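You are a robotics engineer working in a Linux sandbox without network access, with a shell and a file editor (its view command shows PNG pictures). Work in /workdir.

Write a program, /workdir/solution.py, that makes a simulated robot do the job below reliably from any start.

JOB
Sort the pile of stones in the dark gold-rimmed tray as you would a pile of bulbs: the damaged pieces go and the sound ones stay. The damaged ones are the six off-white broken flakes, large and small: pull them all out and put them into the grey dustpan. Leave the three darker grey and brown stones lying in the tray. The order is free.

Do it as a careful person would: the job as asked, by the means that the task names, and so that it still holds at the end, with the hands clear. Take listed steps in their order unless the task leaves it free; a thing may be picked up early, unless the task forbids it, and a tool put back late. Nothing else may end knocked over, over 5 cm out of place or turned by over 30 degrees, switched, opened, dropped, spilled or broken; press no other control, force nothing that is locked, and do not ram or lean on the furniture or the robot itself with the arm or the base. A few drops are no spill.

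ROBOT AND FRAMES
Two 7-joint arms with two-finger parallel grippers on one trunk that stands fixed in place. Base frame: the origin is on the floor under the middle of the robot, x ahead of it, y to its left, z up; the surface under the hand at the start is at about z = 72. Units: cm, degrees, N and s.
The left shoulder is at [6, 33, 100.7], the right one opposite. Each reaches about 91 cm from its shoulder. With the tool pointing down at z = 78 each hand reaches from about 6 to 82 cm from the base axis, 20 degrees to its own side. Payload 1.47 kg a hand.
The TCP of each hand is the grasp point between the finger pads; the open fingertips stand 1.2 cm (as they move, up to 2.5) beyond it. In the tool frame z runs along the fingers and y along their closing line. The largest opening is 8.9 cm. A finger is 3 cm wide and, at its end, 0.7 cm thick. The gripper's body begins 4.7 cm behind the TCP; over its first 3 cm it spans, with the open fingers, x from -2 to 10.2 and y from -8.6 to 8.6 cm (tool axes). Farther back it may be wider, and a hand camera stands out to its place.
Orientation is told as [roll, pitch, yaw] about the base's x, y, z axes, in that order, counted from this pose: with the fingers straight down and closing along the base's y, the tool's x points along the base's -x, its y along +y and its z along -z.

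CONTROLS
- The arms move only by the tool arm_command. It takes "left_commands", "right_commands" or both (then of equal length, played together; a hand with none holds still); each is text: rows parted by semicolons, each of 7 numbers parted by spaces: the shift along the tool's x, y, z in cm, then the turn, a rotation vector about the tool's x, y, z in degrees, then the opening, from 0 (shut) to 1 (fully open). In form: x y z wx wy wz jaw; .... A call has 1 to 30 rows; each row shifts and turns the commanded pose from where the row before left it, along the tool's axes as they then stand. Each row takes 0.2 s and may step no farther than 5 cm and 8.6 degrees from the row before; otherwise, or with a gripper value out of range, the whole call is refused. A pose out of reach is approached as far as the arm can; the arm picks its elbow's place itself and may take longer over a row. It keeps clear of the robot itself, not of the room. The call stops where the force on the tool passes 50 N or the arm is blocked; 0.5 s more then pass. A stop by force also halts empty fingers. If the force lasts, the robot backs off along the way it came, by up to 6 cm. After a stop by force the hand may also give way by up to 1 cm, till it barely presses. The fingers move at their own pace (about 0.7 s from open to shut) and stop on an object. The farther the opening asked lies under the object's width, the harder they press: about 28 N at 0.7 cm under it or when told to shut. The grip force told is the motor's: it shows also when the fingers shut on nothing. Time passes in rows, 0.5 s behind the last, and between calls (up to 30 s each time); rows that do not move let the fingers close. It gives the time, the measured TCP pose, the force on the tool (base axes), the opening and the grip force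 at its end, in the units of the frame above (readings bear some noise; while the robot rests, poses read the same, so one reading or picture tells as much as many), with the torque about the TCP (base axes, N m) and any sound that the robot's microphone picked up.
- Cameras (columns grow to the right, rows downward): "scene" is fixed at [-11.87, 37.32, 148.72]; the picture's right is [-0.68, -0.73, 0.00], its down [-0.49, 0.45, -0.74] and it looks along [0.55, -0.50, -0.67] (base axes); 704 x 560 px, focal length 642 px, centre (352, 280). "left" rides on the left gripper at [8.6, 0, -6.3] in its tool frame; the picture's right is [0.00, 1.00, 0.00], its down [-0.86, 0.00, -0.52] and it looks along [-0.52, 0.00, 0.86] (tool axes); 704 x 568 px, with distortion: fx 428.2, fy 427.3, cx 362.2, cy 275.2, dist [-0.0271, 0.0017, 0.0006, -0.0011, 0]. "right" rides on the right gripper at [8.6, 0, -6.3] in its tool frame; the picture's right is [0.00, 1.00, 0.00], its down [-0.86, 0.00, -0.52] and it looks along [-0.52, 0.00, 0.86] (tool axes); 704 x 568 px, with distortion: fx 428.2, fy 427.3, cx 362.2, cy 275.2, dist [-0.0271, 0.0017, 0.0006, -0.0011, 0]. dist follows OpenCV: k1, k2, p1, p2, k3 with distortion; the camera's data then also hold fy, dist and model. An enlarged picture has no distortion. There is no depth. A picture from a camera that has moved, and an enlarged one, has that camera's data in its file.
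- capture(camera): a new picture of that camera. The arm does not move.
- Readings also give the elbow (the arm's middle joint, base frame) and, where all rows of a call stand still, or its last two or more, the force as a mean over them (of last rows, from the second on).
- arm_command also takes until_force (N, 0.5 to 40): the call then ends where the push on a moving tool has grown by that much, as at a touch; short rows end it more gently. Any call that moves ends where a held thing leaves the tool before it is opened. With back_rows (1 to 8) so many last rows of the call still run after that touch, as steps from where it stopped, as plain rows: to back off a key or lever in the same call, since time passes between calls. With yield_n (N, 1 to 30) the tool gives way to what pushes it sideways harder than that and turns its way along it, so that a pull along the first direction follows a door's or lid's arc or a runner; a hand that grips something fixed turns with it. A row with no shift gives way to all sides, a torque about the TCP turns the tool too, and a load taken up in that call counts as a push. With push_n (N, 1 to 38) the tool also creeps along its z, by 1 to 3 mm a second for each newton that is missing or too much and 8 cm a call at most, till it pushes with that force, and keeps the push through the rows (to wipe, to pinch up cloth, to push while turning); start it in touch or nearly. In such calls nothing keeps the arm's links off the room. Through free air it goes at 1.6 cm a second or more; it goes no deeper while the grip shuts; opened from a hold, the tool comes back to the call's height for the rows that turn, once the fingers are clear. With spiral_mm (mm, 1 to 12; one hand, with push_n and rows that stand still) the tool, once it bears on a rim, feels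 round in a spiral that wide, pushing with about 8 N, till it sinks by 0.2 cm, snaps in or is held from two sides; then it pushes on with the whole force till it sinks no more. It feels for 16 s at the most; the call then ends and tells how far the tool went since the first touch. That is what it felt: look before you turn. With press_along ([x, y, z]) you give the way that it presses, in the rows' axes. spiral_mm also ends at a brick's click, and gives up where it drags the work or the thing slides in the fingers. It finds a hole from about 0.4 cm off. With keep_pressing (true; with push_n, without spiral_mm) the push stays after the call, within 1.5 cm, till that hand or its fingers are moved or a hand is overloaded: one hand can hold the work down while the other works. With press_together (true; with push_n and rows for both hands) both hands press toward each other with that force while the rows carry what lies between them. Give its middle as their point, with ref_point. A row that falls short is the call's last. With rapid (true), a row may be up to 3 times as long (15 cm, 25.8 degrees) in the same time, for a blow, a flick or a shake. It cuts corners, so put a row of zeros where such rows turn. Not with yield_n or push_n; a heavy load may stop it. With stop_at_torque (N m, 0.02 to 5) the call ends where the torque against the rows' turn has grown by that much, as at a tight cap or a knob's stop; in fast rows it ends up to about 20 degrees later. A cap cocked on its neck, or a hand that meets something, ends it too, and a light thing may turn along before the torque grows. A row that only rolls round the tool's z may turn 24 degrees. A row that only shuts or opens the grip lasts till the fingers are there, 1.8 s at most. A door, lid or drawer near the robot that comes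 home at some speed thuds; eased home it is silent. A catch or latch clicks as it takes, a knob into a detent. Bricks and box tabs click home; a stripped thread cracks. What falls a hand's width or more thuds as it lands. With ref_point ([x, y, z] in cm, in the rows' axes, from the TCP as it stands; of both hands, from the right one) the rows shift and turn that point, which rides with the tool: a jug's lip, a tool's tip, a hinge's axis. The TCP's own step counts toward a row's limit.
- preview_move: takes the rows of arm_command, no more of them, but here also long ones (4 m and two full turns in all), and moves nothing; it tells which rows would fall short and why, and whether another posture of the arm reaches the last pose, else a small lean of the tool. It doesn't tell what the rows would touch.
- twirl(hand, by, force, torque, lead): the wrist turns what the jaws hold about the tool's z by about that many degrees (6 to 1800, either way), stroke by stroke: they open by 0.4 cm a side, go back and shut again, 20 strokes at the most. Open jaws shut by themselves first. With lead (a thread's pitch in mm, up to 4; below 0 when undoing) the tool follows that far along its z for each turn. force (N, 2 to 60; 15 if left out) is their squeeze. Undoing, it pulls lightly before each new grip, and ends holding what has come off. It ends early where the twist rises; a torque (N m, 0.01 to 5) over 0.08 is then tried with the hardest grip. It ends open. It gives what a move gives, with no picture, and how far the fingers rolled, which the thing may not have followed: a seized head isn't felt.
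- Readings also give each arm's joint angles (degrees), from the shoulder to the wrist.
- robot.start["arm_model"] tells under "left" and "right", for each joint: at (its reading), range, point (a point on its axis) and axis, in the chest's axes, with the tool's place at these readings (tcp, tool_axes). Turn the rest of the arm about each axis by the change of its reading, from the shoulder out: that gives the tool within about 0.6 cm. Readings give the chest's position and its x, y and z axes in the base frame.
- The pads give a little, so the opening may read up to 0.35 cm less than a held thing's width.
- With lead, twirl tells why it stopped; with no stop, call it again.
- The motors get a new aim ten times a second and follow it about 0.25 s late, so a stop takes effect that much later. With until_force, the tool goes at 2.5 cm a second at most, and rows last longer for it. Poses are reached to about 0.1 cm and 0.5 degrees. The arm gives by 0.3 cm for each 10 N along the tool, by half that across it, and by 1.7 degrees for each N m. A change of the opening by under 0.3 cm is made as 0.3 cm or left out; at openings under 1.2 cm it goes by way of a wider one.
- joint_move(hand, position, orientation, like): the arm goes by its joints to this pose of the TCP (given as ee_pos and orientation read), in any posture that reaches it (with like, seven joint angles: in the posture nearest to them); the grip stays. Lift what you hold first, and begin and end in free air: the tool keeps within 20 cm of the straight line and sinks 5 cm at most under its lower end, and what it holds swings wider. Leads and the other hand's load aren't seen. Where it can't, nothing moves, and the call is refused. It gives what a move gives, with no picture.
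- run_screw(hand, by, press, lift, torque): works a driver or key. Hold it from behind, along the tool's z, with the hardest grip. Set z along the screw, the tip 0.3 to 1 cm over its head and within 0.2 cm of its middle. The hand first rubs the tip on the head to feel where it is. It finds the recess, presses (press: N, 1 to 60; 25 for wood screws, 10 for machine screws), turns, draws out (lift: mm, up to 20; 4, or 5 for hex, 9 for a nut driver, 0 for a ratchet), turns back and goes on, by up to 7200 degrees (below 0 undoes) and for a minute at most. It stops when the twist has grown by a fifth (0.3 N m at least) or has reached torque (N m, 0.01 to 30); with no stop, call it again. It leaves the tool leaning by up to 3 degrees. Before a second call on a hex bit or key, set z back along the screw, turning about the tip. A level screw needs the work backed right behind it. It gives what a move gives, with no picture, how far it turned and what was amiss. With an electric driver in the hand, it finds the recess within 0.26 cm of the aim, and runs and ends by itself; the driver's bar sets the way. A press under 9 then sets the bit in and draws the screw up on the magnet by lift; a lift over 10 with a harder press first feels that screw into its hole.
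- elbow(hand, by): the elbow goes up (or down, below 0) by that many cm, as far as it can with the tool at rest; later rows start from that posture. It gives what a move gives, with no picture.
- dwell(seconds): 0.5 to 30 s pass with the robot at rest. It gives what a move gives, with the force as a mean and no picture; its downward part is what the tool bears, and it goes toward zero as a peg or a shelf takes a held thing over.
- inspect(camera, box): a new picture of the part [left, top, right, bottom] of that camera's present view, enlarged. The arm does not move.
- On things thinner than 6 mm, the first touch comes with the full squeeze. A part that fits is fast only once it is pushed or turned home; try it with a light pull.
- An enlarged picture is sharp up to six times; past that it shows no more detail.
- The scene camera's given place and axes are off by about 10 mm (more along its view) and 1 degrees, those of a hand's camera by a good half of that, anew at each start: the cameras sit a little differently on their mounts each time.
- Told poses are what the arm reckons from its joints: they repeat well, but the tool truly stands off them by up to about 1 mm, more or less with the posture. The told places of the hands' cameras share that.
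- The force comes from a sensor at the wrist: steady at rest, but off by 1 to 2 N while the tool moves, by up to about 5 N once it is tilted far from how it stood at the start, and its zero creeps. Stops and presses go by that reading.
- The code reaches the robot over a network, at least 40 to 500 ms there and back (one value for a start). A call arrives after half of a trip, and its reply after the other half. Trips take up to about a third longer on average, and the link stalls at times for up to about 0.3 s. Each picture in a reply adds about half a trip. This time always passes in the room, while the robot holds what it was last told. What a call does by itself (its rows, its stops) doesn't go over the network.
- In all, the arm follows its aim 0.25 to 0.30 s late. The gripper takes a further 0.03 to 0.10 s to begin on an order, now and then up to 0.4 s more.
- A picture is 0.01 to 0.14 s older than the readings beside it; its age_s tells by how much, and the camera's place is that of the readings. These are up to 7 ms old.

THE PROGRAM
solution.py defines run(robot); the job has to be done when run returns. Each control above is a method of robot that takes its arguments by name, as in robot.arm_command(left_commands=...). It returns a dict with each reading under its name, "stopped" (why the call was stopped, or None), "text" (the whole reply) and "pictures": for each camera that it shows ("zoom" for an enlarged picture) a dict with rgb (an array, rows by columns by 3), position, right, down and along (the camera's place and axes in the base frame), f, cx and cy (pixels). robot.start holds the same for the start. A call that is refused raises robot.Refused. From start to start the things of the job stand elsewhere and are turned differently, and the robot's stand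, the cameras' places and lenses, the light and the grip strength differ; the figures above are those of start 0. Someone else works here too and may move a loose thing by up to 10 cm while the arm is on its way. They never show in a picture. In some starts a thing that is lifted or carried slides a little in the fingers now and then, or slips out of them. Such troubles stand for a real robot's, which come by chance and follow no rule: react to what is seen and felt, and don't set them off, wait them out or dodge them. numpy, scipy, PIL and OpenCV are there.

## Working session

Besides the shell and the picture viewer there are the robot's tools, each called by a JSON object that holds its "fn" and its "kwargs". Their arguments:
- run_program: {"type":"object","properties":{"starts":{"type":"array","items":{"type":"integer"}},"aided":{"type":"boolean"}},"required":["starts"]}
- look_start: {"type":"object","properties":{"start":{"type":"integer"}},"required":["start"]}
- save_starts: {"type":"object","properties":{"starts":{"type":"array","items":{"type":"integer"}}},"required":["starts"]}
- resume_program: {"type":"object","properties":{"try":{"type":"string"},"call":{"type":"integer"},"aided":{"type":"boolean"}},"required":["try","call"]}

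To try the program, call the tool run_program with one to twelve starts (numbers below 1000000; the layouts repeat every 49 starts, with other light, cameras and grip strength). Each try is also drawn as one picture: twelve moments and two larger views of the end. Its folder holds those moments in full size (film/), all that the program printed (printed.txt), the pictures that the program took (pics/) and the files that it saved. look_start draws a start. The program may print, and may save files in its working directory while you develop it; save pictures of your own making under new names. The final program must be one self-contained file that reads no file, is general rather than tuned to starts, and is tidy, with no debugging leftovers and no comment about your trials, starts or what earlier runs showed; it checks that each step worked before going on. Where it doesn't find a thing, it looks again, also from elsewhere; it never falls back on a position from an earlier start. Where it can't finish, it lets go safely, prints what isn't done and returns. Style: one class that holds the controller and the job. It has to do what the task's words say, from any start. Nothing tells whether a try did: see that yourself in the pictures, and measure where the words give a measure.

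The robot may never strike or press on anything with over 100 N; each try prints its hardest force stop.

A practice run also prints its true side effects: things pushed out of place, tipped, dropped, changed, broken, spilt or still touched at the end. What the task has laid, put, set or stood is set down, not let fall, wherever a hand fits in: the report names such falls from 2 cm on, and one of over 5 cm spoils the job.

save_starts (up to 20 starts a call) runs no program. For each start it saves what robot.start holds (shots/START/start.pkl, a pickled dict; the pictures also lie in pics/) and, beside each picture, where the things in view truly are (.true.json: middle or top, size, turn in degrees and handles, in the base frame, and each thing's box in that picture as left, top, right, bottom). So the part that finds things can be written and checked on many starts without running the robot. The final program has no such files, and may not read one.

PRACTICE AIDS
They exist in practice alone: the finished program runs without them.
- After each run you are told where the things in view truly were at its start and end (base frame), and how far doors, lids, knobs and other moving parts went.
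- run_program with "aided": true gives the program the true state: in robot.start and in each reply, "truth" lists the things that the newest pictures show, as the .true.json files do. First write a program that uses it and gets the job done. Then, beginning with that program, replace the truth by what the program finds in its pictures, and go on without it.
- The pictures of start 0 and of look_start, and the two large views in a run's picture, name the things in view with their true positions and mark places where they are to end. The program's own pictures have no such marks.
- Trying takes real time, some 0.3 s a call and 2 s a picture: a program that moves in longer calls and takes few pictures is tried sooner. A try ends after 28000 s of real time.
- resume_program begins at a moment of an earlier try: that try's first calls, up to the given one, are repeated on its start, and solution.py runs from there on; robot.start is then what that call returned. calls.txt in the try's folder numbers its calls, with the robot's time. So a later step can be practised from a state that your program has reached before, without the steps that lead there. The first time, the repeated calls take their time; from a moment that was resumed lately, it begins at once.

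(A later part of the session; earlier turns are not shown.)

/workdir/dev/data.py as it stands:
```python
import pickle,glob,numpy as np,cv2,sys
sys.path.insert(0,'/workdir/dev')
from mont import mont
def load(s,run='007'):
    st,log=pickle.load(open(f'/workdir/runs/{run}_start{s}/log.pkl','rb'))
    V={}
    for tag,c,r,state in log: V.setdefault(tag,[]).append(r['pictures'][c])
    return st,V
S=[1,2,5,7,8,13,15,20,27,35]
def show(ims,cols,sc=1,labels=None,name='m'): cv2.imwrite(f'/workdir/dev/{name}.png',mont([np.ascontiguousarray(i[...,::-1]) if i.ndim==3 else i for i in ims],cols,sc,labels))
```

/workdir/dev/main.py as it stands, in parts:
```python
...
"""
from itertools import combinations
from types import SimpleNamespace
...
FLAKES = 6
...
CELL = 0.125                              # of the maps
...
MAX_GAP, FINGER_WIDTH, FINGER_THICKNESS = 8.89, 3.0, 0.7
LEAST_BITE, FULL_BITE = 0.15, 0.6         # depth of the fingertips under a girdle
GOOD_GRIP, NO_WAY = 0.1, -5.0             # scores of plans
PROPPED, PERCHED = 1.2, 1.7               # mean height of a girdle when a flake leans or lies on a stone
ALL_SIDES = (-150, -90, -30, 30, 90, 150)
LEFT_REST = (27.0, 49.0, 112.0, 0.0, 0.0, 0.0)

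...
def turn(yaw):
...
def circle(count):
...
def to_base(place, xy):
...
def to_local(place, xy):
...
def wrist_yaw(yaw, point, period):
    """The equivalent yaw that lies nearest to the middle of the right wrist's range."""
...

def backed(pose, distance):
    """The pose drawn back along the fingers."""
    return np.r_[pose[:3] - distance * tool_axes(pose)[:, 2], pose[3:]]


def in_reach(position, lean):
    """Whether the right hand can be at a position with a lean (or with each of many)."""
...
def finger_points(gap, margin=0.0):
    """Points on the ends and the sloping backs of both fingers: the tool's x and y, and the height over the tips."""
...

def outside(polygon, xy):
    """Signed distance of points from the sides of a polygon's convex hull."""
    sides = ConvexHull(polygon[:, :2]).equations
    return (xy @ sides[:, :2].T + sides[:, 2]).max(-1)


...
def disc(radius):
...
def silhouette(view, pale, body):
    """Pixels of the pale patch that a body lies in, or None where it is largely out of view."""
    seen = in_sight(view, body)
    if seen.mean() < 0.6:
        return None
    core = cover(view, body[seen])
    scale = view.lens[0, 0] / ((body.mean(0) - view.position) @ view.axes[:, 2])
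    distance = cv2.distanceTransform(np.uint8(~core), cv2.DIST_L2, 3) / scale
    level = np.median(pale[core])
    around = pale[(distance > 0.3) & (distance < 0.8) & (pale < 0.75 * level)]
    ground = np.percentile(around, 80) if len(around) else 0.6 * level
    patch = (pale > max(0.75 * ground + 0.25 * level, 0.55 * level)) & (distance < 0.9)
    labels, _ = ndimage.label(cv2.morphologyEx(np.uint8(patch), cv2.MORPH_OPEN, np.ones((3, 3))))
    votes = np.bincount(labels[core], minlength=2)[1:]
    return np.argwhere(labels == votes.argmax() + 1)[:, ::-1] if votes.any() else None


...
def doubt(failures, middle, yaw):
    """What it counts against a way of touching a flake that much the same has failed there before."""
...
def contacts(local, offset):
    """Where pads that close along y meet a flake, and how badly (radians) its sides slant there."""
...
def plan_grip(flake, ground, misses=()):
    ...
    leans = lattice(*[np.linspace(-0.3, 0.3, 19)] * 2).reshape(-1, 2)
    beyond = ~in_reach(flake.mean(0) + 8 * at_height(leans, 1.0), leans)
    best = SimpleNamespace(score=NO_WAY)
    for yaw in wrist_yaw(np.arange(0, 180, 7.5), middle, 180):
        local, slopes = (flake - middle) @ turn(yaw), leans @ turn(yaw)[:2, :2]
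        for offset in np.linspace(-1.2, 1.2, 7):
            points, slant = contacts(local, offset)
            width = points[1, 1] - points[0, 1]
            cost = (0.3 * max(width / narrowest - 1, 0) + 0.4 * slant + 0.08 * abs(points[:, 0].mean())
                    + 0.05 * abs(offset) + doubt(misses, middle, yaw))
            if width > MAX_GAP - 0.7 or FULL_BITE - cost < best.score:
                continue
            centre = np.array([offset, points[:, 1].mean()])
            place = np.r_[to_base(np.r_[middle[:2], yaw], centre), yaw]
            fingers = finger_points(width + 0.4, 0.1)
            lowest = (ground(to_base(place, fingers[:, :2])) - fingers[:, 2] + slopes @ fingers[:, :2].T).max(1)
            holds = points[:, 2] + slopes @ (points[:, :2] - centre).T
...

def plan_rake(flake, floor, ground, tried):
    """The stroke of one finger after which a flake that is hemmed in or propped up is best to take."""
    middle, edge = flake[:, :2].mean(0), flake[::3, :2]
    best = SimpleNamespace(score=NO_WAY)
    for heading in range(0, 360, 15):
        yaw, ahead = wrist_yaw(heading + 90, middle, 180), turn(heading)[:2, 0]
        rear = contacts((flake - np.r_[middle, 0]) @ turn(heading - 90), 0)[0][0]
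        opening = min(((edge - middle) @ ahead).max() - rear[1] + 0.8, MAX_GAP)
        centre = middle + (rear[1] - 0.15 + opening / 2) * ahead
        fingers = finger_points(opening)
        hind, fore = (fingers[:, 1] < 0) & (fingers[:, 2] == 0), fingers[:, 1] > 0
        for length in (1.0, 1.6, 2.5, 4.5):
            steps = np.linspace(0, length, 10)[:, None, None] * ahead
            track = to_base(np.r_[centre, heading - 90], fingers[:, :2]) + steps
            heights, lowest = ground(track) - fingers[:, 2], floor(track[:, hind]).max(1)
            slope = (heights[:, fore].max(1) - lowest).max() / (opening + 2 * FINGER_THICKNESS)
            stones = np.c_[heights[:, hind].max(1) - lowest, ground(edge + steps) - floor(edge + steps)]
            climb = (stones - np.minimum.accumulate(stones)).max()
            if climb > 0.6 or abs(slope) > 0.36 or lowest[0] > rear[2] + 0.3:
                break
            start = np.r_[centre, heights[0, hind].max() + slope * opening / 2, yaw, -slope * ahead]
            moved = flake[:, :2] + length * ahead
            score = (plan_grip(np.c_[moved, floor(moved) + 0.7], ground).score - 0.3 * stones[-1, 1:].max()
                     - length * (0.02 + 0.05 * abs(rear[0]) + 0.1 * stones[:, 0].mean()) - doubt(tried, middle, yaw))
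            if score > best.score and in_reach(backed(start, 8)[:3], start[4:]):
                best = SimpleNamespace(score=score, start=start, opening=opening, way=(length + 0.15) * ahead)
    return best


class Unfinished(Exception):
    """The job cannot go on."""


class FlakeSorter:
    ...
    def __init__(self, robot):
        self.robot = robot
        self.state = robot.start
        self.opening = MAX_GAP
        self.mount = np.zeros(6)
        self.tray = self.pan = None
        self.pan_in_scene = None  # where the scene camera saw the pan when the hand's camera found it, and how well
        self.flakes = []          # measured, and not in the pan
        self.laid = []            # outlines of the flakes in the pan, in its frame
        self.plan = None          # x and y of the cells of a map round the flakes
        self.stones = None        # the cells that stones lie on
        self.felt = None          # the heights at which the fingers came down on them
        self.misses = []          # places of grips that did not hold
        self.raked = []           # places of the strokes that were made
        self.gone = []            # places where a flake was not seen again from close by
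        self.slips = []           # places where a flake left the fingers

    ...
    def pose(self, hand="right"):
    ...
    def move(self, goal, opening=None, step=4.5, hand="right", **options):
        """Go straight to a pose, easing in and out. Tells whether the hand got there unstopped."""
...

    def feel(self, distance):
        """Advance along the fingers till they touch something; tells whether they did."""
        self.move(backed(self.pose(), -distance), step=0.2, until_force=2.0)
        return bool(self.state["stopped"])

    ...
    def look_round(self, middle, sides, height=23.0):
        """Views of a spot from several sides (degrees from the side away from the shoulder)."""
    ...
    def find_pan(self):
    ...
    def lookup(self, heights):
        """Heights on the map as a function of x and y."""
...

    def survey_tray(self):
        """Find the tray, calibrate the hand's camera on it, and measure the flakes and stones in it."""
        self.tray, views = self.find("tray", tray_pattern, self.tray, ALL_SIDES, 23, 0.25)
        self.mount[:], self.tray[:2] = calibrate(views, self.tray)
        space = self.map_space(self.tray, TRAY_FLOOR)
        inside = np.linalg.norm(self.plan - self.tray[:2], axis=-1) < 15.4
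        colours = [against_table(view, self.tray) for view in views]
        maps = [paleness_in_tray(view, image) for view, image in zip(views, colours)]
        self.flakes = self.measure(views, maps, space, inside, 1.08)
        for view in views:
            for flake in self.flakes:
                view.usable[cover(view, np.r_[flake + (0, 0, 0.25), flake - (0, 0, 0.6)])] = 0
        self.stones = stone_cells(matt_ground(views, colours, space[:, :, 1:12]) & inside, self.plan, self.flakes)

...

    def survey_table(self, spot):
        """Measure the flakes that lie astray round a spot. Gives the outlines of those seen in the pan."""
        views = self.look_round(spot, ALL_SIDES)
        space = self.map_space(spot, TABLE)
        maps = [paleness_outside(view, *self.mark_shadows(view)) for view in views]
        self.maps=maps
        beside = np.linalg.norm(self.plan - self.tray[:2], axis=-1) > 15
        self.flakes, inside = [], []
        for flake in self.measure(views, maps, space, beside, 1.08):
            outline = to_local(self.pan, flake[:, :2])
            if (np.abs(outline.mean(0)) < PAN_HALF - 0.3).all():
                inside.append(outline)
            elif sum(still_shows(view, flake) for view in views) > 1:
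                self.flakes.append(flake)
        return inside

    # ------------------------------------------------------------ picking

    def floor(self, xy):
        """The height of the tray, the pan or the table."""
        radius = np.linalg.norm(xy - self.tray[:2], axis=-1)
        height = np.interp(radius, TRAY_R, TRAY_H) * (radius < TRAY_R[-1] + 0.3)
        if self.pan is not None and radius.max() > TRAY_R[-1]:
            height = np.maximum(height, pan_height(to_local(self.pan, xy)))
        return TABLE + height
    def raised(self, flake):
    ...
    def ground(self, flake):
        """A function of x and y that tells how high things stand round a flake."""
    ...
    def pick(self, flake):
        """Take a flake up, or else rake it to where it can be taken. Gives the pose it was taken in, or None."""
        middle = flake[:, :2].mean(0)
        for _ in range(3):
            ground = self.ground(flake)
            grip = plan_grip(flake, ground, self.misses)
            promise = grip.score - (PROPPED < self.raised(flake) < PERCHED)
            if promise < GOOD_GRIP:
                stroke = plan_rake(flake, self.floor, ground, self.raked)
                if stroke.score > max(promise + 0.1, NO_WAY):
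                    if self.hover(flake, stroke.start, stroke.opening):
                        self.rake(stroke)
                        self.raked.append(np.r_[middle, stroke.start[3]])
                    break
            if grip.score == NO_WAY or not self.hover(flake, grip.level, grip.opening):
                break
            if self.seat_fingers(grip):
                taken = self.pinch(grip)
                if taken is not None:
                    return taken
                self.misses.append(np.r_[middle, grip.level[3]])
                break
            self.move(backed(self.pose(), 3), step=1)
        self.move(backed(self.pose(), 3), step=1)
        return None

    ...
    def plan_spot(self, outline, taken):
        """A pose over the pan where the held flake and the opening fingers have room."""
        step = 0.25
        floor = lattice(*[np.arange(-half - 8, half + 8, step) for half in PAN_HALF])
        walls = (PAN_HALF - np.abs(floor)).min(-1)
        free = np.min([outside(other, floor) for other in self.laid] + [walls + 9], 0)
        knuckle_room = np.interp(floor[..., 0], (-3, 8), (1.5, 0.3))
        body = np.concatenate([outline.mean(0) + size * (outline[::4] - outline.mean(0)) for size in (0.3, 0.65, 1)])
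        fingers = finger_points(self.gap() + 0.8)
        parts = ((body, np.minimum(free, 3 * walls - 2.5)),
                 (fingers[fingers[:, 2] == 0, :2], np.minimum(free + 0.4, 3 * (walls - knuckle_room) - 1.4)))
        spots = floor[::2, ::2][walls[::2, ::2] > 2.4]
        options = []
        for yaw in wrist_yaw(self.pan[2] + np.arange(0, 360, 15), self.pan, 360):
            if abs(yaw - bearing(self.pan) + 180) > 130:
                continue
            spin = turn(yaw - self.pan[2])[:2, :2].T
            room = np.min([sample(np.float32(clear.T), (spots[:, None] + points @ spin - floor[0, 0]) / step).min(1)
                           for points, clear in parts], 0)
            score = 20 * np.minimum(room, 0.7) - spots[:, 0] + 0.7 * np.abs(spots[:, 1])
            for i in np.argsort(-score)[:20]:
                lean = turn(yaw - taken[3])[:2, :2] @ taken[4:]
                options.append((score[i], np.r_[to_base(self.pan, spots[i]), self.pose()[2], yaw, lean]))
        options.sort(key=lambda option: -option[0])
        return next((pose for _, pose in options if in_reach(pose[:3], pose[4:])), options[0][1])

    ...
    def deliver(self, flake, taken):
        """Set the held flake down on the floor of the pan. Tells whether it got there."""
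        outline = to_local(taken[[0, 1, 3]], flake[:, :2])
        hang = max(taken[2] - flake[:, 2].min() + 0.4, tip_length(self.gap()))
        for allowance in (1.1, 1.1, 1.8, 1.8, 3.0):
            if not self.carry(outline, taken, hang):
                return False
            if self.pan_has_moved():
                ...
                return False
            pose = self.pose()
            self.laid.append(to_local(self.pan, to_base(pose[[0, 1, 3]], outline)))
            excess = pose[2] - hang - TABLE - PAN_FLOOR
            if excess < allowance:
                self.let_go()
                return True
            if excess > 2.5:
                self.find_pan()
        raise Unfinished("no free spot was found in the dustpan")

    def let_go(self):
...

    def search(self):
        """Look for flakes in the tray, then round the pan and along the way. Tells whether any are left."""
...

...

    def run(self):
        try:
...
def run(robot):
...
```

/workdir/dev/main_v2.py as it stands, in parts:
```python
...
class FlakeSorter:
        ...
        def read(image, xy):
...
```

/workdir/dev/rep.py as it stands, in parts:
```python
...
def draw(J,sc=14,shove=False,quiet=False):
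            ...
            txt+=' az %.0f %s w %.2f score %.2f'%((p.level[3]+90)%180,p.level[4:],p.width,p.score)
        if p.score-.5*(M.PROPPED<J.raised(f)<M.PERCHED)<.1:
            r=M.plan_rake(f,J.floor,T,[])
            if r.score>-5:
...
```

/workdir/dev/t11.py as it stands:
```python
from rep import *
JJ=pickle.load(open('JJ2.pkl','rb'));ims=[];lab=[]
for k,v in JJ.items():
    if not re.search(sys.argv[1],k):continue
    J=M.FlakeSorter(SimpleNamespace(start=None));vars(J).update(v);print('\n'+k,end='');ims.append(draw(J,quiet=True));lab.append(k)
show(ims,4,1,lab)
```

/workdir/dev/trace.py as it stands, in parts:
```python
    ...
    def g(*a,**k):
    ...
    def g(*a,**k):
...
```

View /workdir/dev/m.png

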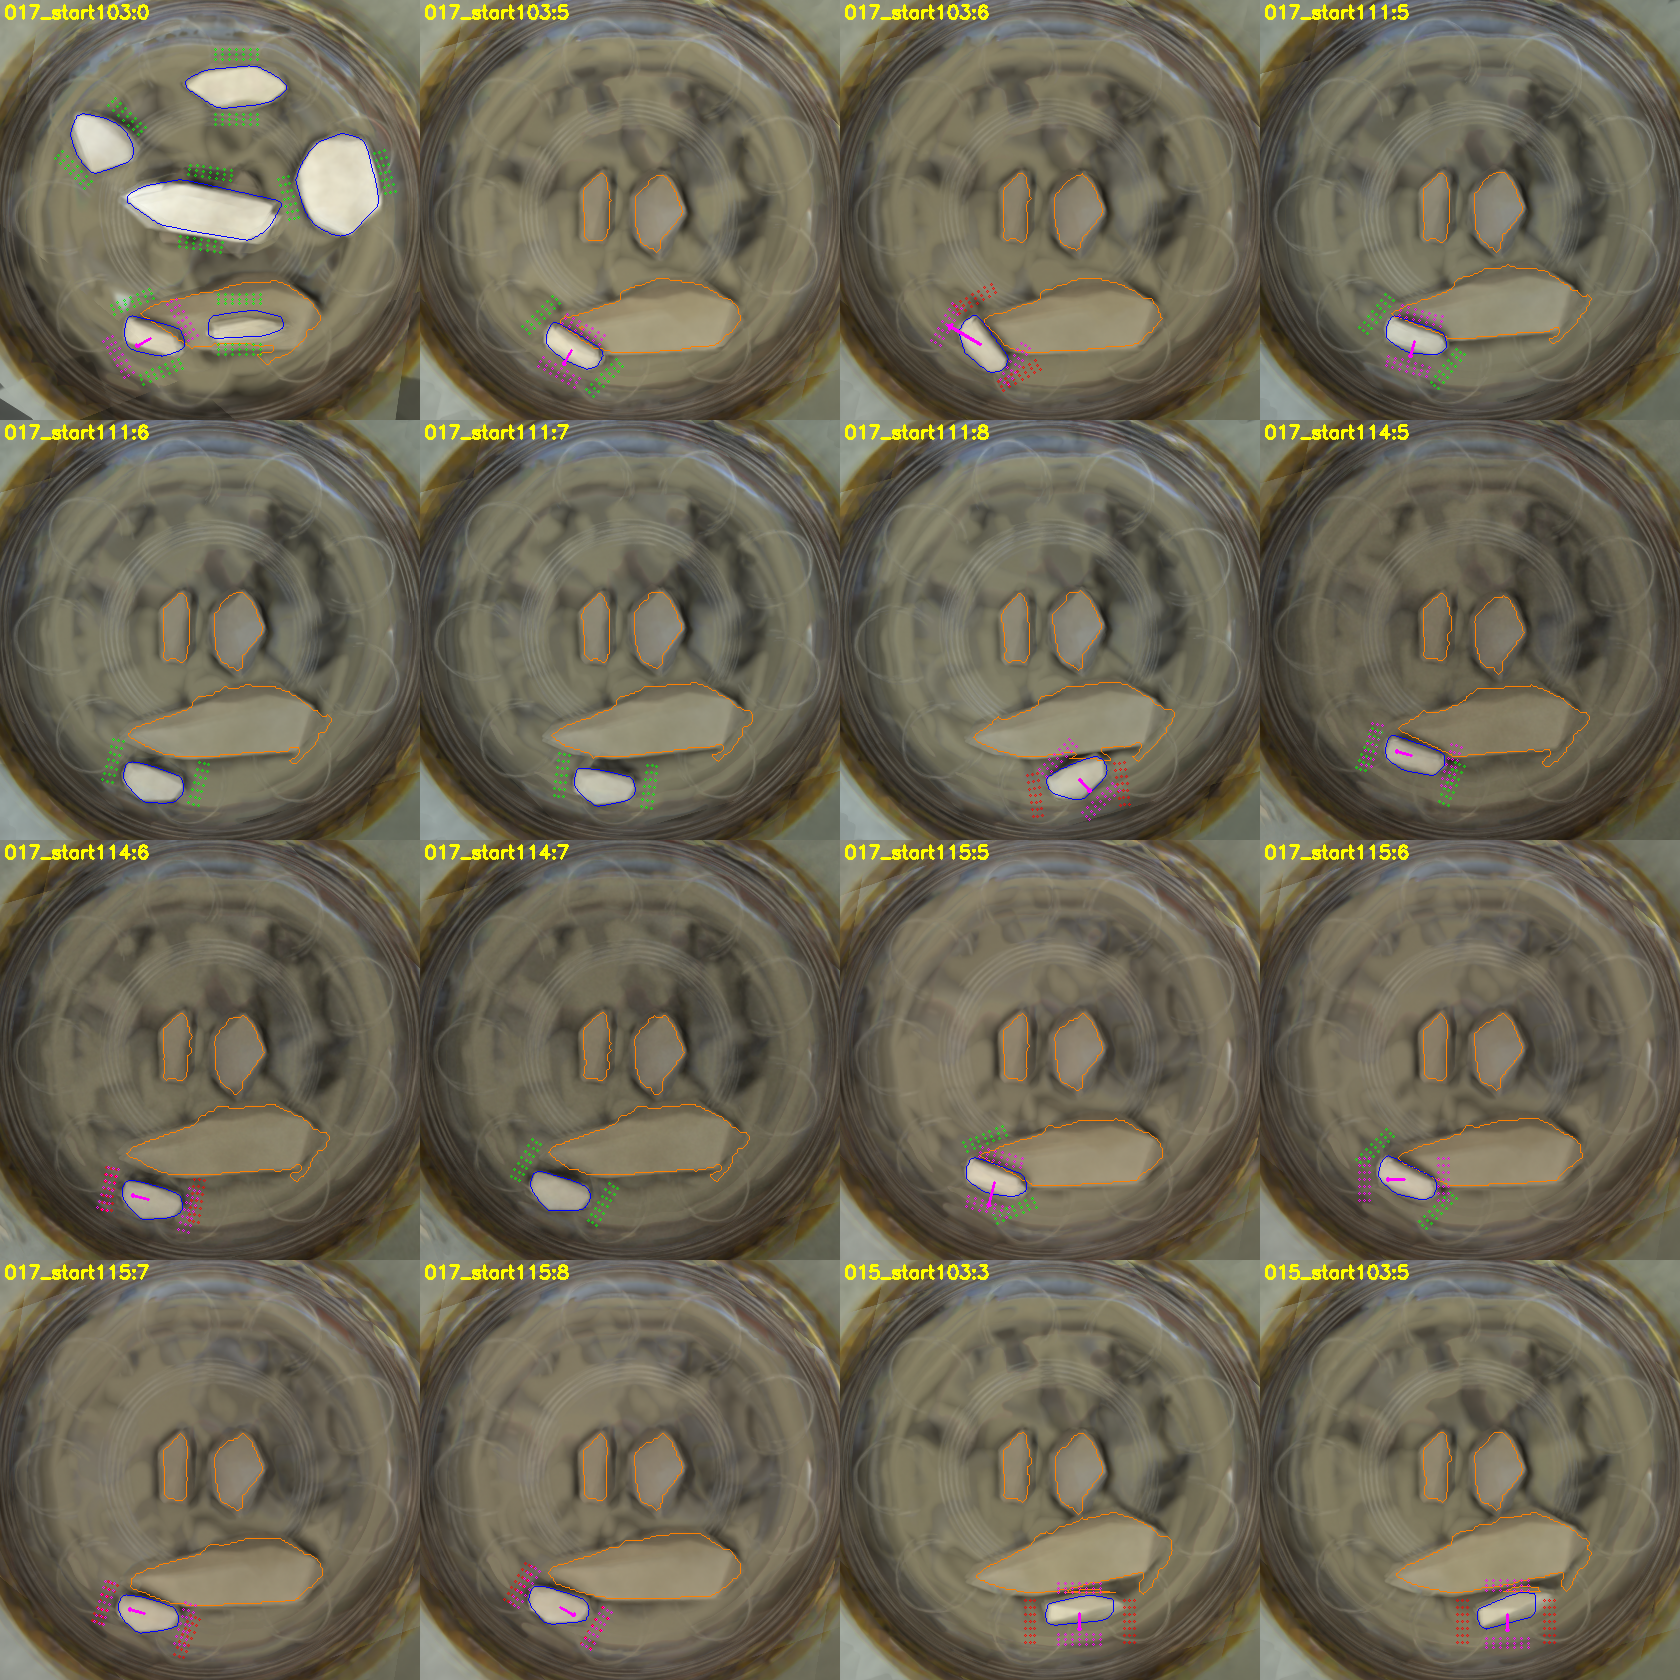

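```bash
cd /workdir/dev && python - <<'E'
s=open('main.py').read()
a=s.index('def plan_rake');b=s.index('class Unfinished')
s=s[:a]+'''def way_out(height):
    """For each cell of a height map, the length of the way round stones and walls to open, level floor."""
    level = height - cv2.erode(height, np.uint8(disc(2.0))) < 0.4
    room = ndimage.distance_transform_edt(level) * CELL
    toll = 2 * CELL * np.interp(room, (0, 1.0), (4, 1))
    length = np.where(room > 2.8, 0, 99.0)
    for _ in range(100):
        length = np.minimum(length, cv2.erode(length, np.uint8(disc(2.3 * CELL))) + toll)
    return length


def plan_rake(flake, floor, ground, remaining, tried):
    """The stroke of one finger that takes a hemmed-in or propped-up flake farthest on its way out."""
    middle, edge = flake[:, :2].mean(0), flake[::3, :2]
    best = SimpleNamespace(score=NO_WAY)
    for heading, offset in product(range(0, 360, 10), np.linspace(-0.8, 0.8, 5)):
        yaw, axes = wrist_yaw(heading + 90, middle, 180), turn(heading - 90)
        local, ahead = (flake - np.r_[middle, 0]) @ axes, axes[:2, 1]
        rear = contacts(local, offset)[0][0]
        opening = min(local[:, 1].max() - rear[1] + 0.9, MAX_GAP)
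        centre = middle + axes[:2, :2] @ (offset, rear[1] - 0.25 + opening / 2)
        fingers = finger_points(opening)
        hind, fore = (fingers[:, 1] < 0) & (fingers[:, 2] == 0), fingers[:, 1] > 0
        for length in np.arange(1.0, 5.6, 0.5):
            steps = np.linspace(0, length, 12)[:, None, None] * ahead
            track = centre + fingers[:, :2] @ axes[:2, :2].T + steps
            bank = np.polyfit(fingers[hind, 0], floor(track[:, hind]).mean(0), 1)[0].clip(-0.2, 0.2)
            heights, floors = (surface(track) - fingers @ (bank, 0, 1) for surface in (ground, floor))
            lowest = floors[:, hind].max(1)
            slope = max(0, (heights[:, fore].max(1) - lowest).max() + 0.2) / (opening + 2 * FINGER_THICKNESS)
            stones = np.c_[heights[:, hind].max(1) - lowest, ground(edge + steps) - floor(edge + steps)]
            climb = (stones - np.minimum.accumulate(stones)).max()
            if climb > 0.6 or slope > 0.36 or lowest[0] > rear[2] + 0.3:
                break
            start = np.r_[centre, heights[0, hind].max() + slope * opening / 2, yaw, -axes[:2, :2] @ (bank, slope)]
            gain = min(-np.diff(remaining(middle + steps[[0, -1], 0]))[0], 1.5 * length)
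            chance = (1 - 0.2 * abs(rear[0]) - 0.15 * abs(rear[0] - offset) - 0.3 * stones[:, 0].mean() - 0.3 * climb
                      - 2 * doubt(tried, middle, yaw))
            if gain > 0 and gain * chance > best.score and in_reach(backed(start, 8)[:3], start[4:]):
                best = SimpleNamespace(score=gain * chance, start=start, opening=opening, way=(length + 0.25) * ahead)
    return best


'''+s[b:]
s=s.replace("from itertools import combinations","from itertools import product")
s=s.replace("cost = (0.3 * max(width","cost = (0.5 * max(width")
open('main.py','w').write(s)
s=open('rep.py').read()
s=s.replace("r=M.plan_rake(f,J.floor,T,[])","W=M.way_out(T(J.plan));r=M.plan_rake(f,J.floor,T,J.lookup(W),[])\n            for lv in (.01,3,6,9,12,15,18):\n                for c in cv2.findContours(np.uint8(W<lv),cv2.RETR_LIST,cv2.CHAIN_APPROX_NONE)[0] if lv<1 else []:cv2.polylines(im,[g(J.plan[c[:,0,1],c[:,0,0]])],1,(0,128,128))").replace("<M.PERCHED)<.1","<M.PERCHED)<.25")
open('rep.py','w').write(s)
E
grep -n combinations main.py; python t11.py .
```

```text
017_start103:0 2:0.54 3:0.53 4:0.52 5:0.53
  1 [8.17 2.44] r1.97 az 0 [ 0.   -0.07] w 1.98 score 0.37
  0 [ 9.04 -4.1 ] r1.29 az 22 [ 0.   -0.03] w 3.59 score 0.19 RAKE [-1.87 -3.25] [-0.07  0.18] 1.78 t0.2
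017_start103:5
  ? [ 9.75 -4.07] r1.39 az 142 [ 0.2 -0.2] w 2.15 score 0.09 RAKE [-0.22 -1.23] [-0.1   0.19] 0.46 t0.2
017_start103:6
  ? [ 9.64 -4.84] r1.19 az 120 [ 0.1 -0.2] w 2.37 score -0.11 RAKE [-2.73 -3.26] [-0.08  0.21] 2.70 t0.2
017_start111:5
  0 [ 9.03 -3.92] r1.30 az 157 [ 0.27 -0.13] w 2.25 score 0.05 RAKE [-1.8  -4.93] [-0.02  0.34] 2.23 t0.3
017_start111:6
  ? [10.91 -4.1 ] r0.80 az 75 [0.   0.07] w 4.46 score -0.01 RAKE [-2.87 -4.98] [-0.05  0.31] 3.06 t0.3
017_start111:7
  ? [11.14 -1.89] r0.88 az 82 [-0.03  0.03] w 4.44 score 0.11 RAKE [-1.97 -5.4 ] [-0.11  0.29] 3.34 t0.3
017_start111:8
  ? [10.56  1.96] r0.95 az 98 [-0.23  0.  ] w 4.39 score -0.22 RAKE [ 0.91 -5.17] [-0.25  0.27] 3.27 t0.2
017_start114:5
  0 [ 8.98 -4.02] r1.25 az 158 [ 0.23 -0.1 ] w 2.20 score 0.09 RAKE [-1.8  -4.93] [-0.02  0.35] 2.53 t0.2
017_start114:6
  ? [10.71 -4.22] r0.86 az 82 [0.03 0.13] w 4.42 score -0.17 RAKE [-2.87 -4.98] [-0.05  0.32] 2.93 t0.3
017_start114:7
  ? [10.14 -5.07] r0.87 az 60 [-0.1  0.1] w 4.42 score -0.03 RAKE [-2.37 -4.11] [-0.05  0.31] 2.11 t0.3
017_start115:5
  0 [ 9.14 -3.93] r1.36 az 158 [ 0.27 -0.13] w 2.16 score 0.13 RAKE [-1.45 -3.99] [-0.05  0.29] 1.93 t0.2
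017_start115:6
  ? [ 9.21 -4.55] r1.26 az 45 [0.   0.03] w 4.35 score 0.09 RAKE [-1.28 -3.52] [-0.06  0.32] 1.63 t0.2
017_start115:7
  ? [10.27 -4.5 ] r0.87 az 68 [-0.27  0.13] w 4.47 score -0.28 RAKE [-1.11 -3.05] [-0.1  0.3] 1.47 t0.2
017_start115:8
  ? [ 9.68 -5.18] r0.85 az 52 [-0.13  0.13] w 4.38 score -0.17 RAKE [-1.28 -3.52] [-0.07  0.36] 1.41 t0.2
015_start103:3
  ? [10.    2.07] r0.61 az 90 [-0.13 -0.1 ] w 4.87 score -0.69 RAKE [-0.   -3.25] [-0.19  0.05] 2.15 t0.3
015_start103:5
  ? [10.    2.63] r0.63 az 90 [-0.13 -0.13] w 4.16 score -0.52 RAKE [-0.   -3.25] [-0.19  0.03] 2.15 t0.3
```

View /workdir/dev/m.png

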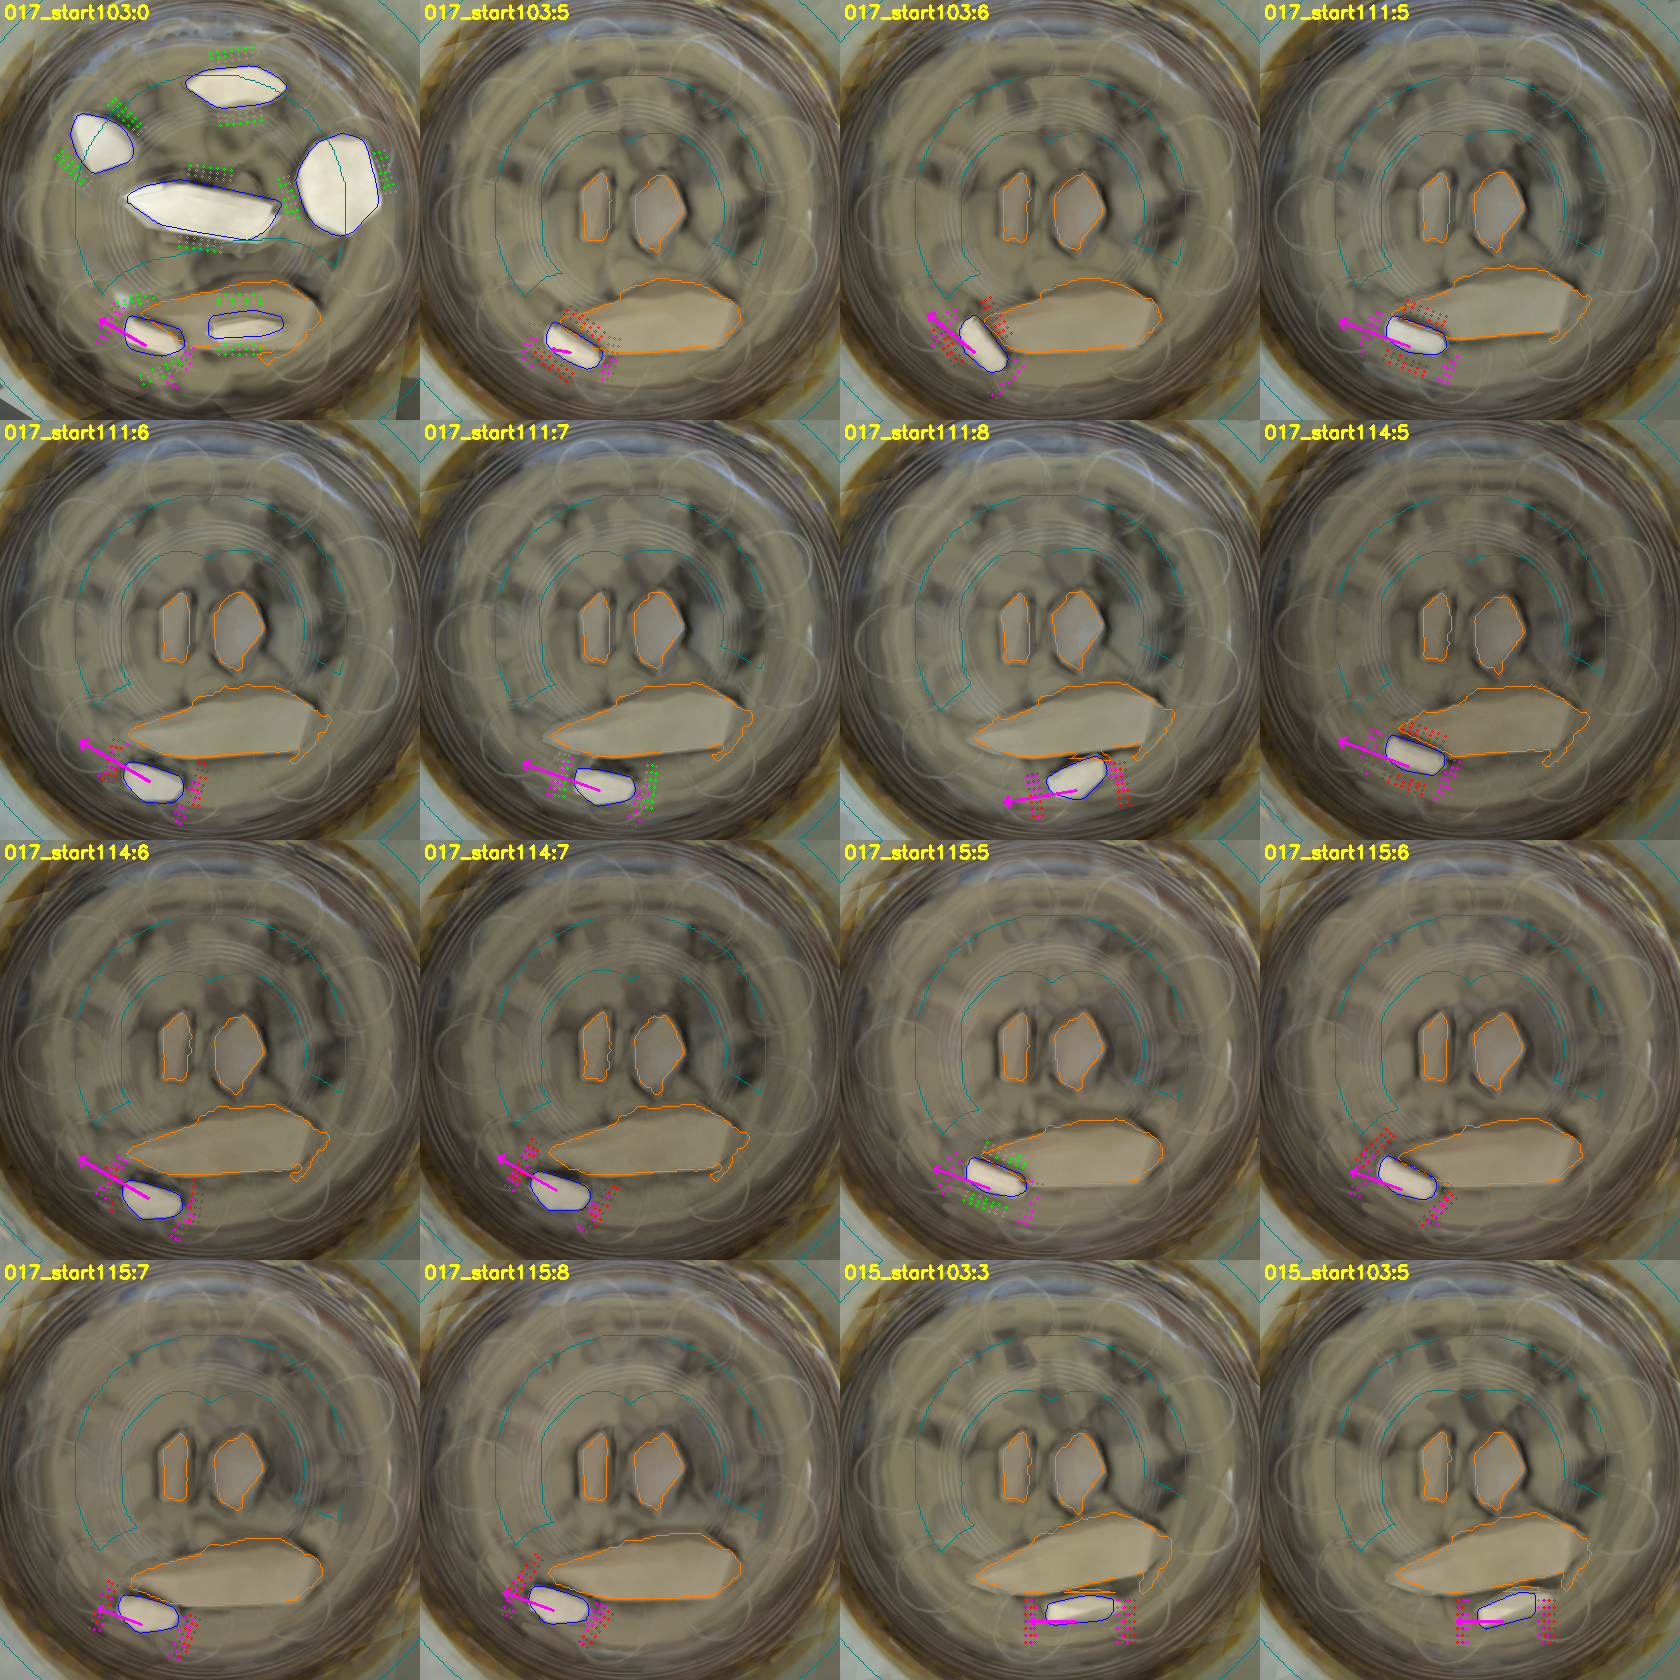

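```bash
cd /workdir/dev && python - <<'E'
s=open('main.py').read()
s=s.replace('''            promise = grip.score - (PROPPED < self.raised(flake) < PERCHED)
            if promise < GOOD_GRIP:
                stroke = plan_rake(flake, self.floor, ground, self.raked)
                if stroke.score > max(promise + 0.1, NO_WAY):
''','''            promise = grip.score + (0.2 if raised > PERCHED else -1 if raised > PROPPED else 0)
            if promise < GOOD_GRIP:
                stroke = plan_rake(flake, self.floor, ground, self.lookup(way_out(ground(self.plan))), self.raked)
                if stroke.score > max(0.3, 0.8 + 2 * promise):
''').replace('''        middle = flake[:, :2].mean(0)
        for _ in range(3):''','''        middle, raised = flake[:, :2].mean(0), self.raised(flake)
        for _ in range(3):''').replace("GOOD_GRIP, NO_WAY = 0.1,","GOOD_GRIP, NO_WAY = 0.25,").replace("-5.0             # scores","-5.0            # scores")
s=s.replace("        self.maps=maps\n","")
s=s.replace("ALL_SIDES = (-150, -90, -30, 30, 90, 150)\n","ALL_SIDES, OTHER_SIDES = (-150, -90, -30, 30, 90, 150), (-160, -115, -60, 0, 60, 120)\n")
s=s.replace("def survey_tray(self):","def survey_tray(self, sides=ALL_SIDES):").replace("self.tray, ALL_SIDES, 23, 0.25)","self.tray, sides, 23, 0.25)")
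s=s.replace("def survey_table(self, spot):","def survey_table(self, spot, sides=ALL_SIDES):").replace("self.look_round(spot, ALL_SIDES)","self.look_round(spot, sides)")
s=s.replace('''    # ------------------------------------------------------------ picking''','''    def survey_pan(self, sides=ALL_SIDES):
        self.find_pan()
        self.laid, self.blocked = self.survey_table(self.pan, sides), []

    # ------------------------------------------------------------ picking''')
s=s.replace('''        self.plan = None ''','''        self.blocked = []         # outlines of spots in it where a flake could not be set down
        self.plan = None ''')
s=s.replace("for other in self.laid] + [walls + 9]","for other in self.laid + self.blocked] + [walls + 9]")
s=s.replace('''            self.laid.append(to_local(self.pan, to_base(pose[[0, 1, 3]], outline)))
''','''            spot = to_local(self.pan, to_base(pose[[0, 1, 3]], outline))
''').replace('''                self.let_go()
                return True
''','''                self.let_go()
                self.laid.append(spot)
                return True
            self.blocked.append(spot)
''')
a=s.index('    def search(self)');b=s.index('    def run(self)')
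s=s[:a]+'''    def find_strays(self, sides):
        """Look on the table: where flakes slipped, then round the pan and the tray, but not behind the tray."""
        rings = np.concatenate([place[:2] + 20 * circle(6) for place in (self.pan, self.tray)])
        rings = rings[(rings[:, 0] > 25) & (rings < self.tray[:2] - (5, 16)).any(1)]
        for spot in [flake.mean(0)[:2] for flake in self.flakes] + self.slips[::-1] + list(rings):
            for _ in range(2):
                self.survey_table(spot, sides)
                seen = sorted(self.flakes, key=lambda flake: distance(flake, spot))
                self.flakes = [flake for flake in seen if distance(flake, spot) < 8]
                if self.flakes:
                    self.slips = [slip for slip in self.slips if slip is not spot]
                    return True
                if not seen:
                    break
                spot = seen[0].mean(0)[:2]
        return False

    def search(self):
        """Look for the flakes that are still to be fetched. Tells whether there are any."""
        for sides in (ALL_SIDES, OTHER_SIDES):
            self.survey_tray(sides)
            if self.flakes and len(self.laid) < FLAKES:
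                return True
            tray_done = not self.flakes
            self.survey_pan(sides)
            if len(self.laid) >= FLAKES:
                return False
            if tray_done and self.find_strays(sides):
                return True
        raise Unfinished(f"{len(self.laid)} were counted in it, and no other was found")

    def sort(self):
        """Fetch the flakes, the large ones first; one that resists waits for the others."""
        self.move(np.array(LEFT_REST), hand="left")
        tried = []
        while self.flakes or self.search():
            if len(tried) == 36:
                raise Unfinished(f"{len(self.flakes)} could not be gripped")
            if self.pan is None:
                self.find_pan()
            flake = min(self.flakes, key=lambda f: (sum(distance(f, place) < 1 for place in tried) // 2, -len(f)))
            tried.append(flake.mean(0)[:2])
            rest = [other for other in self.flakes if other is not flake]
            shaken = self.raised(flake) > PROPPED
            taken = self.pick(flake)
            delivered = taken is not None and self.deliver(flake, taken)
            if taken is not None and not delivered:
                self.slips.append(self.pose()[:2])
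                self.survey_pan()
            self.flakes = rest if delivered and not shaken else []

'''+s[b:]
s=s.replace('''def outside(polygon, xy):''','''def distance(flake, place):
    return np.linalg.norm(flake[:, :2].mean(0) - place[:2])


def outside(polygon, xy):''')
s=s.replace('''    distance = cv2.distanceTransform(np.uint8(~core), cv2.DIST_L2, 3) / scale''','''    away = cv2.distanceTransform(np.uint8(~core), cv2.DIST_L2, 3) / scale''').replace("(distance > 0.3) & (distance < 0.8)","(away > 0.3) & (away < 0.8)").replace("(distance < 0.9)","(away < 0.9)")
s=s.replace('''def backed(pose, distance):''','''def backed(pose, length):''').replace("pose[:3] - distance * tool_axes","pose[:3] - length * tool_axes").replace("def feel(self, distance):","def feel(self, length):").replace("backed(self.pose(), -distance)","backed(self.pose(), -length)")
open('main.py','w').write(s)
E
cd ..; cat dev/main.py dev/trace.py > solution.py; python -m pyflakes dev/main.py 2>&1 | head; rm -rf runs/005_* runs/008_*/pics runs/009_*/pics
```

```text
python3.13: No module named pyflakes
```

{"fn": "run_program", "kwargs": {"starts": [116,117,118,119]}}

```text
start 116: the program ran to its end; ended at 547 s after 256 calls; force stops 0; side effects: none; picture: runs/018_start116/film.png
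truly, at the start (base frame, cm): plaster chip middle [54.1, 4.1, 74.3], turned -99.0 degrees; dustpan middle [37.6, -32.7, 75.2], turned -90.0 degrees; plaster chip middle [53.1, 10.9, 75.2], turned -90.0 degrees; plaster chip middle [45.0, 7.4, 75.5], turned -93.0 degrees; plaster chip middle [43.1, 17.2, 74.2], turned 0.0 degrees; plaster chip middle [36.1, 9.8, 73.7], turned -90.0 degrees; plaster chip middle [40.4, 0.0, 74.0], turned -30.0 degrees; stone middle [45.2, 9.9, 74.1], turned 0.0 degrees; plain tray middle [45.0, 8.0, 74.1], turned -90.0 degrees; brick chip middle [52.4, 8.9, 74.0], turned -90.0 degrees; stone middle [44.8, 5.5, 73.9], turned 0.0 degrees
truly, at the end (base frame, cm): plaster chip middle [29.7, -39.0, 73.0], turned 169.0 degrees; dustpan middle [37.6, -32.7, 75.2], turned -90.0 degrees; plaster chip middle [45.8, -37.2, 72.9], turned -156.0 degrees; plaster chip middle [44.2, -33.5, 73.0], turned 53.0 degrees; plaster chip middle [31.5, -33.1, 73.3], turned 74.0 degrees; plaster chip middle [37.2, -38.9, 73.0], turned 95.0 degrees; plaster chip middle [38.4, -32.2, 73.1], turned 17.0 degrees; knotted plastic bag middle [33.4, 59.5, 74.0]; lid of the wax tin middle [52.0, -60.0, 74.1], turned -90.0 degrees; tin of wax middle [52.0, -60.0, 73.2], turned -90.0 degrees; plain tray middle [62.0, 63.5, 94.1], turned -90.0 degrees; plain tray middle [61.7, 63.3, 93.0], turned 36.0 degrees; plain tray middle [61.7, 63.0, 91.8], turned 72.0 degrees; plain tray middle [61.6, 63.1, 90.7], turned 144.0 degrees; plain tray middle [61.6, 62.9, 89.6], turned 72.0 degrees; plain tray middle [61.6, 62.9, 88.5], turned -126.0 degrees

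start 117: the program ran to its end; ended at 437 s after 218 calls; force stops 0; side effects: none; picture: runs/018_start117/film.png
truly, at the start (base frame, cm): plaster chip middle [54.1, 4.1, 74.3], turned -99.0 degrees; dustpan middle [46.6, -34.8, 75.2], turned -149.0 degrees; plaster chip middle [53.1, 10.9, 75.2], turned -90.0 degrees; plaster chip middle [45.0, 7.4, 75.5], turned -93.0 degrees; plaster chip middle [43.1, 17.2, 74.2], turned 0.0 degrees; plaster chip middle [36.1, 9.8, 73.7], turned -90.0 degrees; plaster chip middle [40.4, 0.1, 74.0], turned -30.0 degrees; stone middle [45.2, 10.0, 74.1], turned 0.0 degrees; plain tray middle [45.0, 8.0, 74.1], turned -90.0 degrees; brick chip middle [52.4, 8.9, 74.0], turned -90.0 degrees; stone middle [44.8, 5.5, 73.9], turned 0.0 degrees; denim rag middle [86.6, 16.1, 107.4], its own corners [[69.4, 20.3, 107.5], [83.3, 0.6, 106.8], [102.4, 13.6, 107.4], [92.2, 34.1, 107.5]], 100% lying open
truly, at the end (base frame, cm): plaster chip middle [39.3, -35.4, 73.0], turned 50.0 degrees; dustpan middle [46.6, -34.8, 75.2], turned -149.0 degrees; plaster chip middle [44.8, -45.6, 72.9], turned -68.0 degrees; plaster chip middle [49.6, -41.5, 73.0], turned -96.0 degrees; plaster chip middle [43.3, -30.4, 73.3], turned 15.0 degrees; plaster chip middle [46.1, -35.9, 72.9], turned -103.0 degrees; plaster chip middle [36.5, -31.5, 73.2], turned 46.0 degrees; lid of the wax tin middle [52.0, -60.0, 74.1], turned -90.0 degrees; knotted plastic bag middle [33.4, 59.5, 74.0]; tin of wax middle [52.0, -60.0, 73.2], turned -90.0 degrees; plain tray middle [61.6, 62.9, 89.6], turned 72.0 degrees; plain tray middle [61.6, 62.9, 88.5], turned -126.0 degrees; felt buffing block middle [50.0, -68.5, 73.7], turned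 -10.0 degrees

start 118: the program ran to its end; ended at 505 s after 245 calls; force stops 0; side effects: none; picture: runs/018_start118/film.png
truly, at the start (base frame, cm): plaster chip middle [54.1, 14.1, 74.3], turned -99.0 degrees; dustpan middle [32.9, -20.0, 75.2], turned 79.0 degrees; plaster chip middle [53.1, 20.9, 75.2], turned -90.0 degrees; plaster chip middle [45.0, 17.4, 75.5], turned -93.0 degrees; plaster chip middle [43.1, 27.2, 74.2], turned 0.0 degrees; plaster chip middle [36.1, 19.8, 73.7], turned -90.0 degrees; plaster chip middle [40.4, 10.0, 74.0], turned -30.0 degrees; stone middle [45.2, 19.9, 74.1], turned 0.0 degrees; plain tray middle [45.0, 18.0, 74.1], turned -90.0 degrees; stone middle [44.8, 15.5, 73.9], turned 0.0 degrees; brick chip middle [52.4, 18.9, 74.0], turned -90.0 degrees; knotted plastic bag middle [33.4, 69.5, 74.0]
truly, at the end (base frame, cm): plaster chip middle [37.3, -14.3, 73.0], turned -48.0 degrees; dustpan middle [32.9, -20.0, 75.2], turned 79.0 degrees; plaster chip middle [26.7, -12.1, 72.9], turned 129.0 degrees; plaster chip middle [26.2, -17.6, 73.0], turned 132.0 degrees; plaster chip middle [38.5, -20.8, 73.3], turned -102.0 degrees; plaster chip middle [32.9, -18.5, 72.9], turned 93.0 degrees; plaster chip middle [42.6, -14.8, 73.2], turned -101.0 degrees; knotted plastic bag middle [33.4, 69.5, 74.0]; lid of the wax tin middle [52.0, -50.0, 74.1], turned -90.0 degrees

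start 119: the program ran to its end; ended at 535 s after 219 calls; force stops 0; side effects: none; picture: runs/018_start119/film.png
truly, at the start (base frame, cm): plaster chip middle [54.1, 14.1, 74.3], turned -99.0 degrees; dustpan middle [44.2, -22.0, 75.2], turned -105.0 degrees; plaster chip middle [53.1, 20.9, 75.2], turned -90.0 degrees; plaster chip middle [45.0, 17.4, 75.5], turned -93.0 degrees; plaster chip middle [43.1, 27.2, 74.2], turned 0.0 degrees; plaster chip middle [36.1, 19.8, 73.7], turned -90.0 degrees; plaster chip middle [40.4, 10.0, 74.0], turned -30.0 degrees; stone middle [45.2, 19.9, 74.1], turned 0.0 degrees; stone middle [44.8, 15.5, 73.9], turned 0.0 degrees; plain tray middle [45.0, 18.0, 74.1], turned -90.0 degrees; brick chip middle [52.4, 18.9, 74.0], turned -90.0 degrees
truly, at the end (base frame, cm): plaster chip middle [40.1, -27.2, 73.0], turned 110.0 degrees; dustpan middle [44.2, -22.0, 75.2], turned -105.0 degrees; plaster chip middle [49.4, -29.8, 72.9], turned -56.0 degrees; plaster chip middle [50.5, -24.7, 73.0], turned -53.0 degrees; plaster chip middle [38.3, -20.9, 73.3], turned 59.0 degrees; plaster chip middle [43.8, -23.1, 72.9], turned -104.0 degrees; plaster chip middle [34.2, -26.7, 73.2], turned -128.0 degrees; lid of the wax tin middle [52.0, -50.0, 74.1], turned -90.0 degrees; tin of wax middle [52.0, -50.0, 73.2], turned -90.0 degrees; knotted plastic bag middle [33.4, 69.5, 74.0]; felt buffing block middle [50.0, -58.5, 73.7], turned -10.0 degrees
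```

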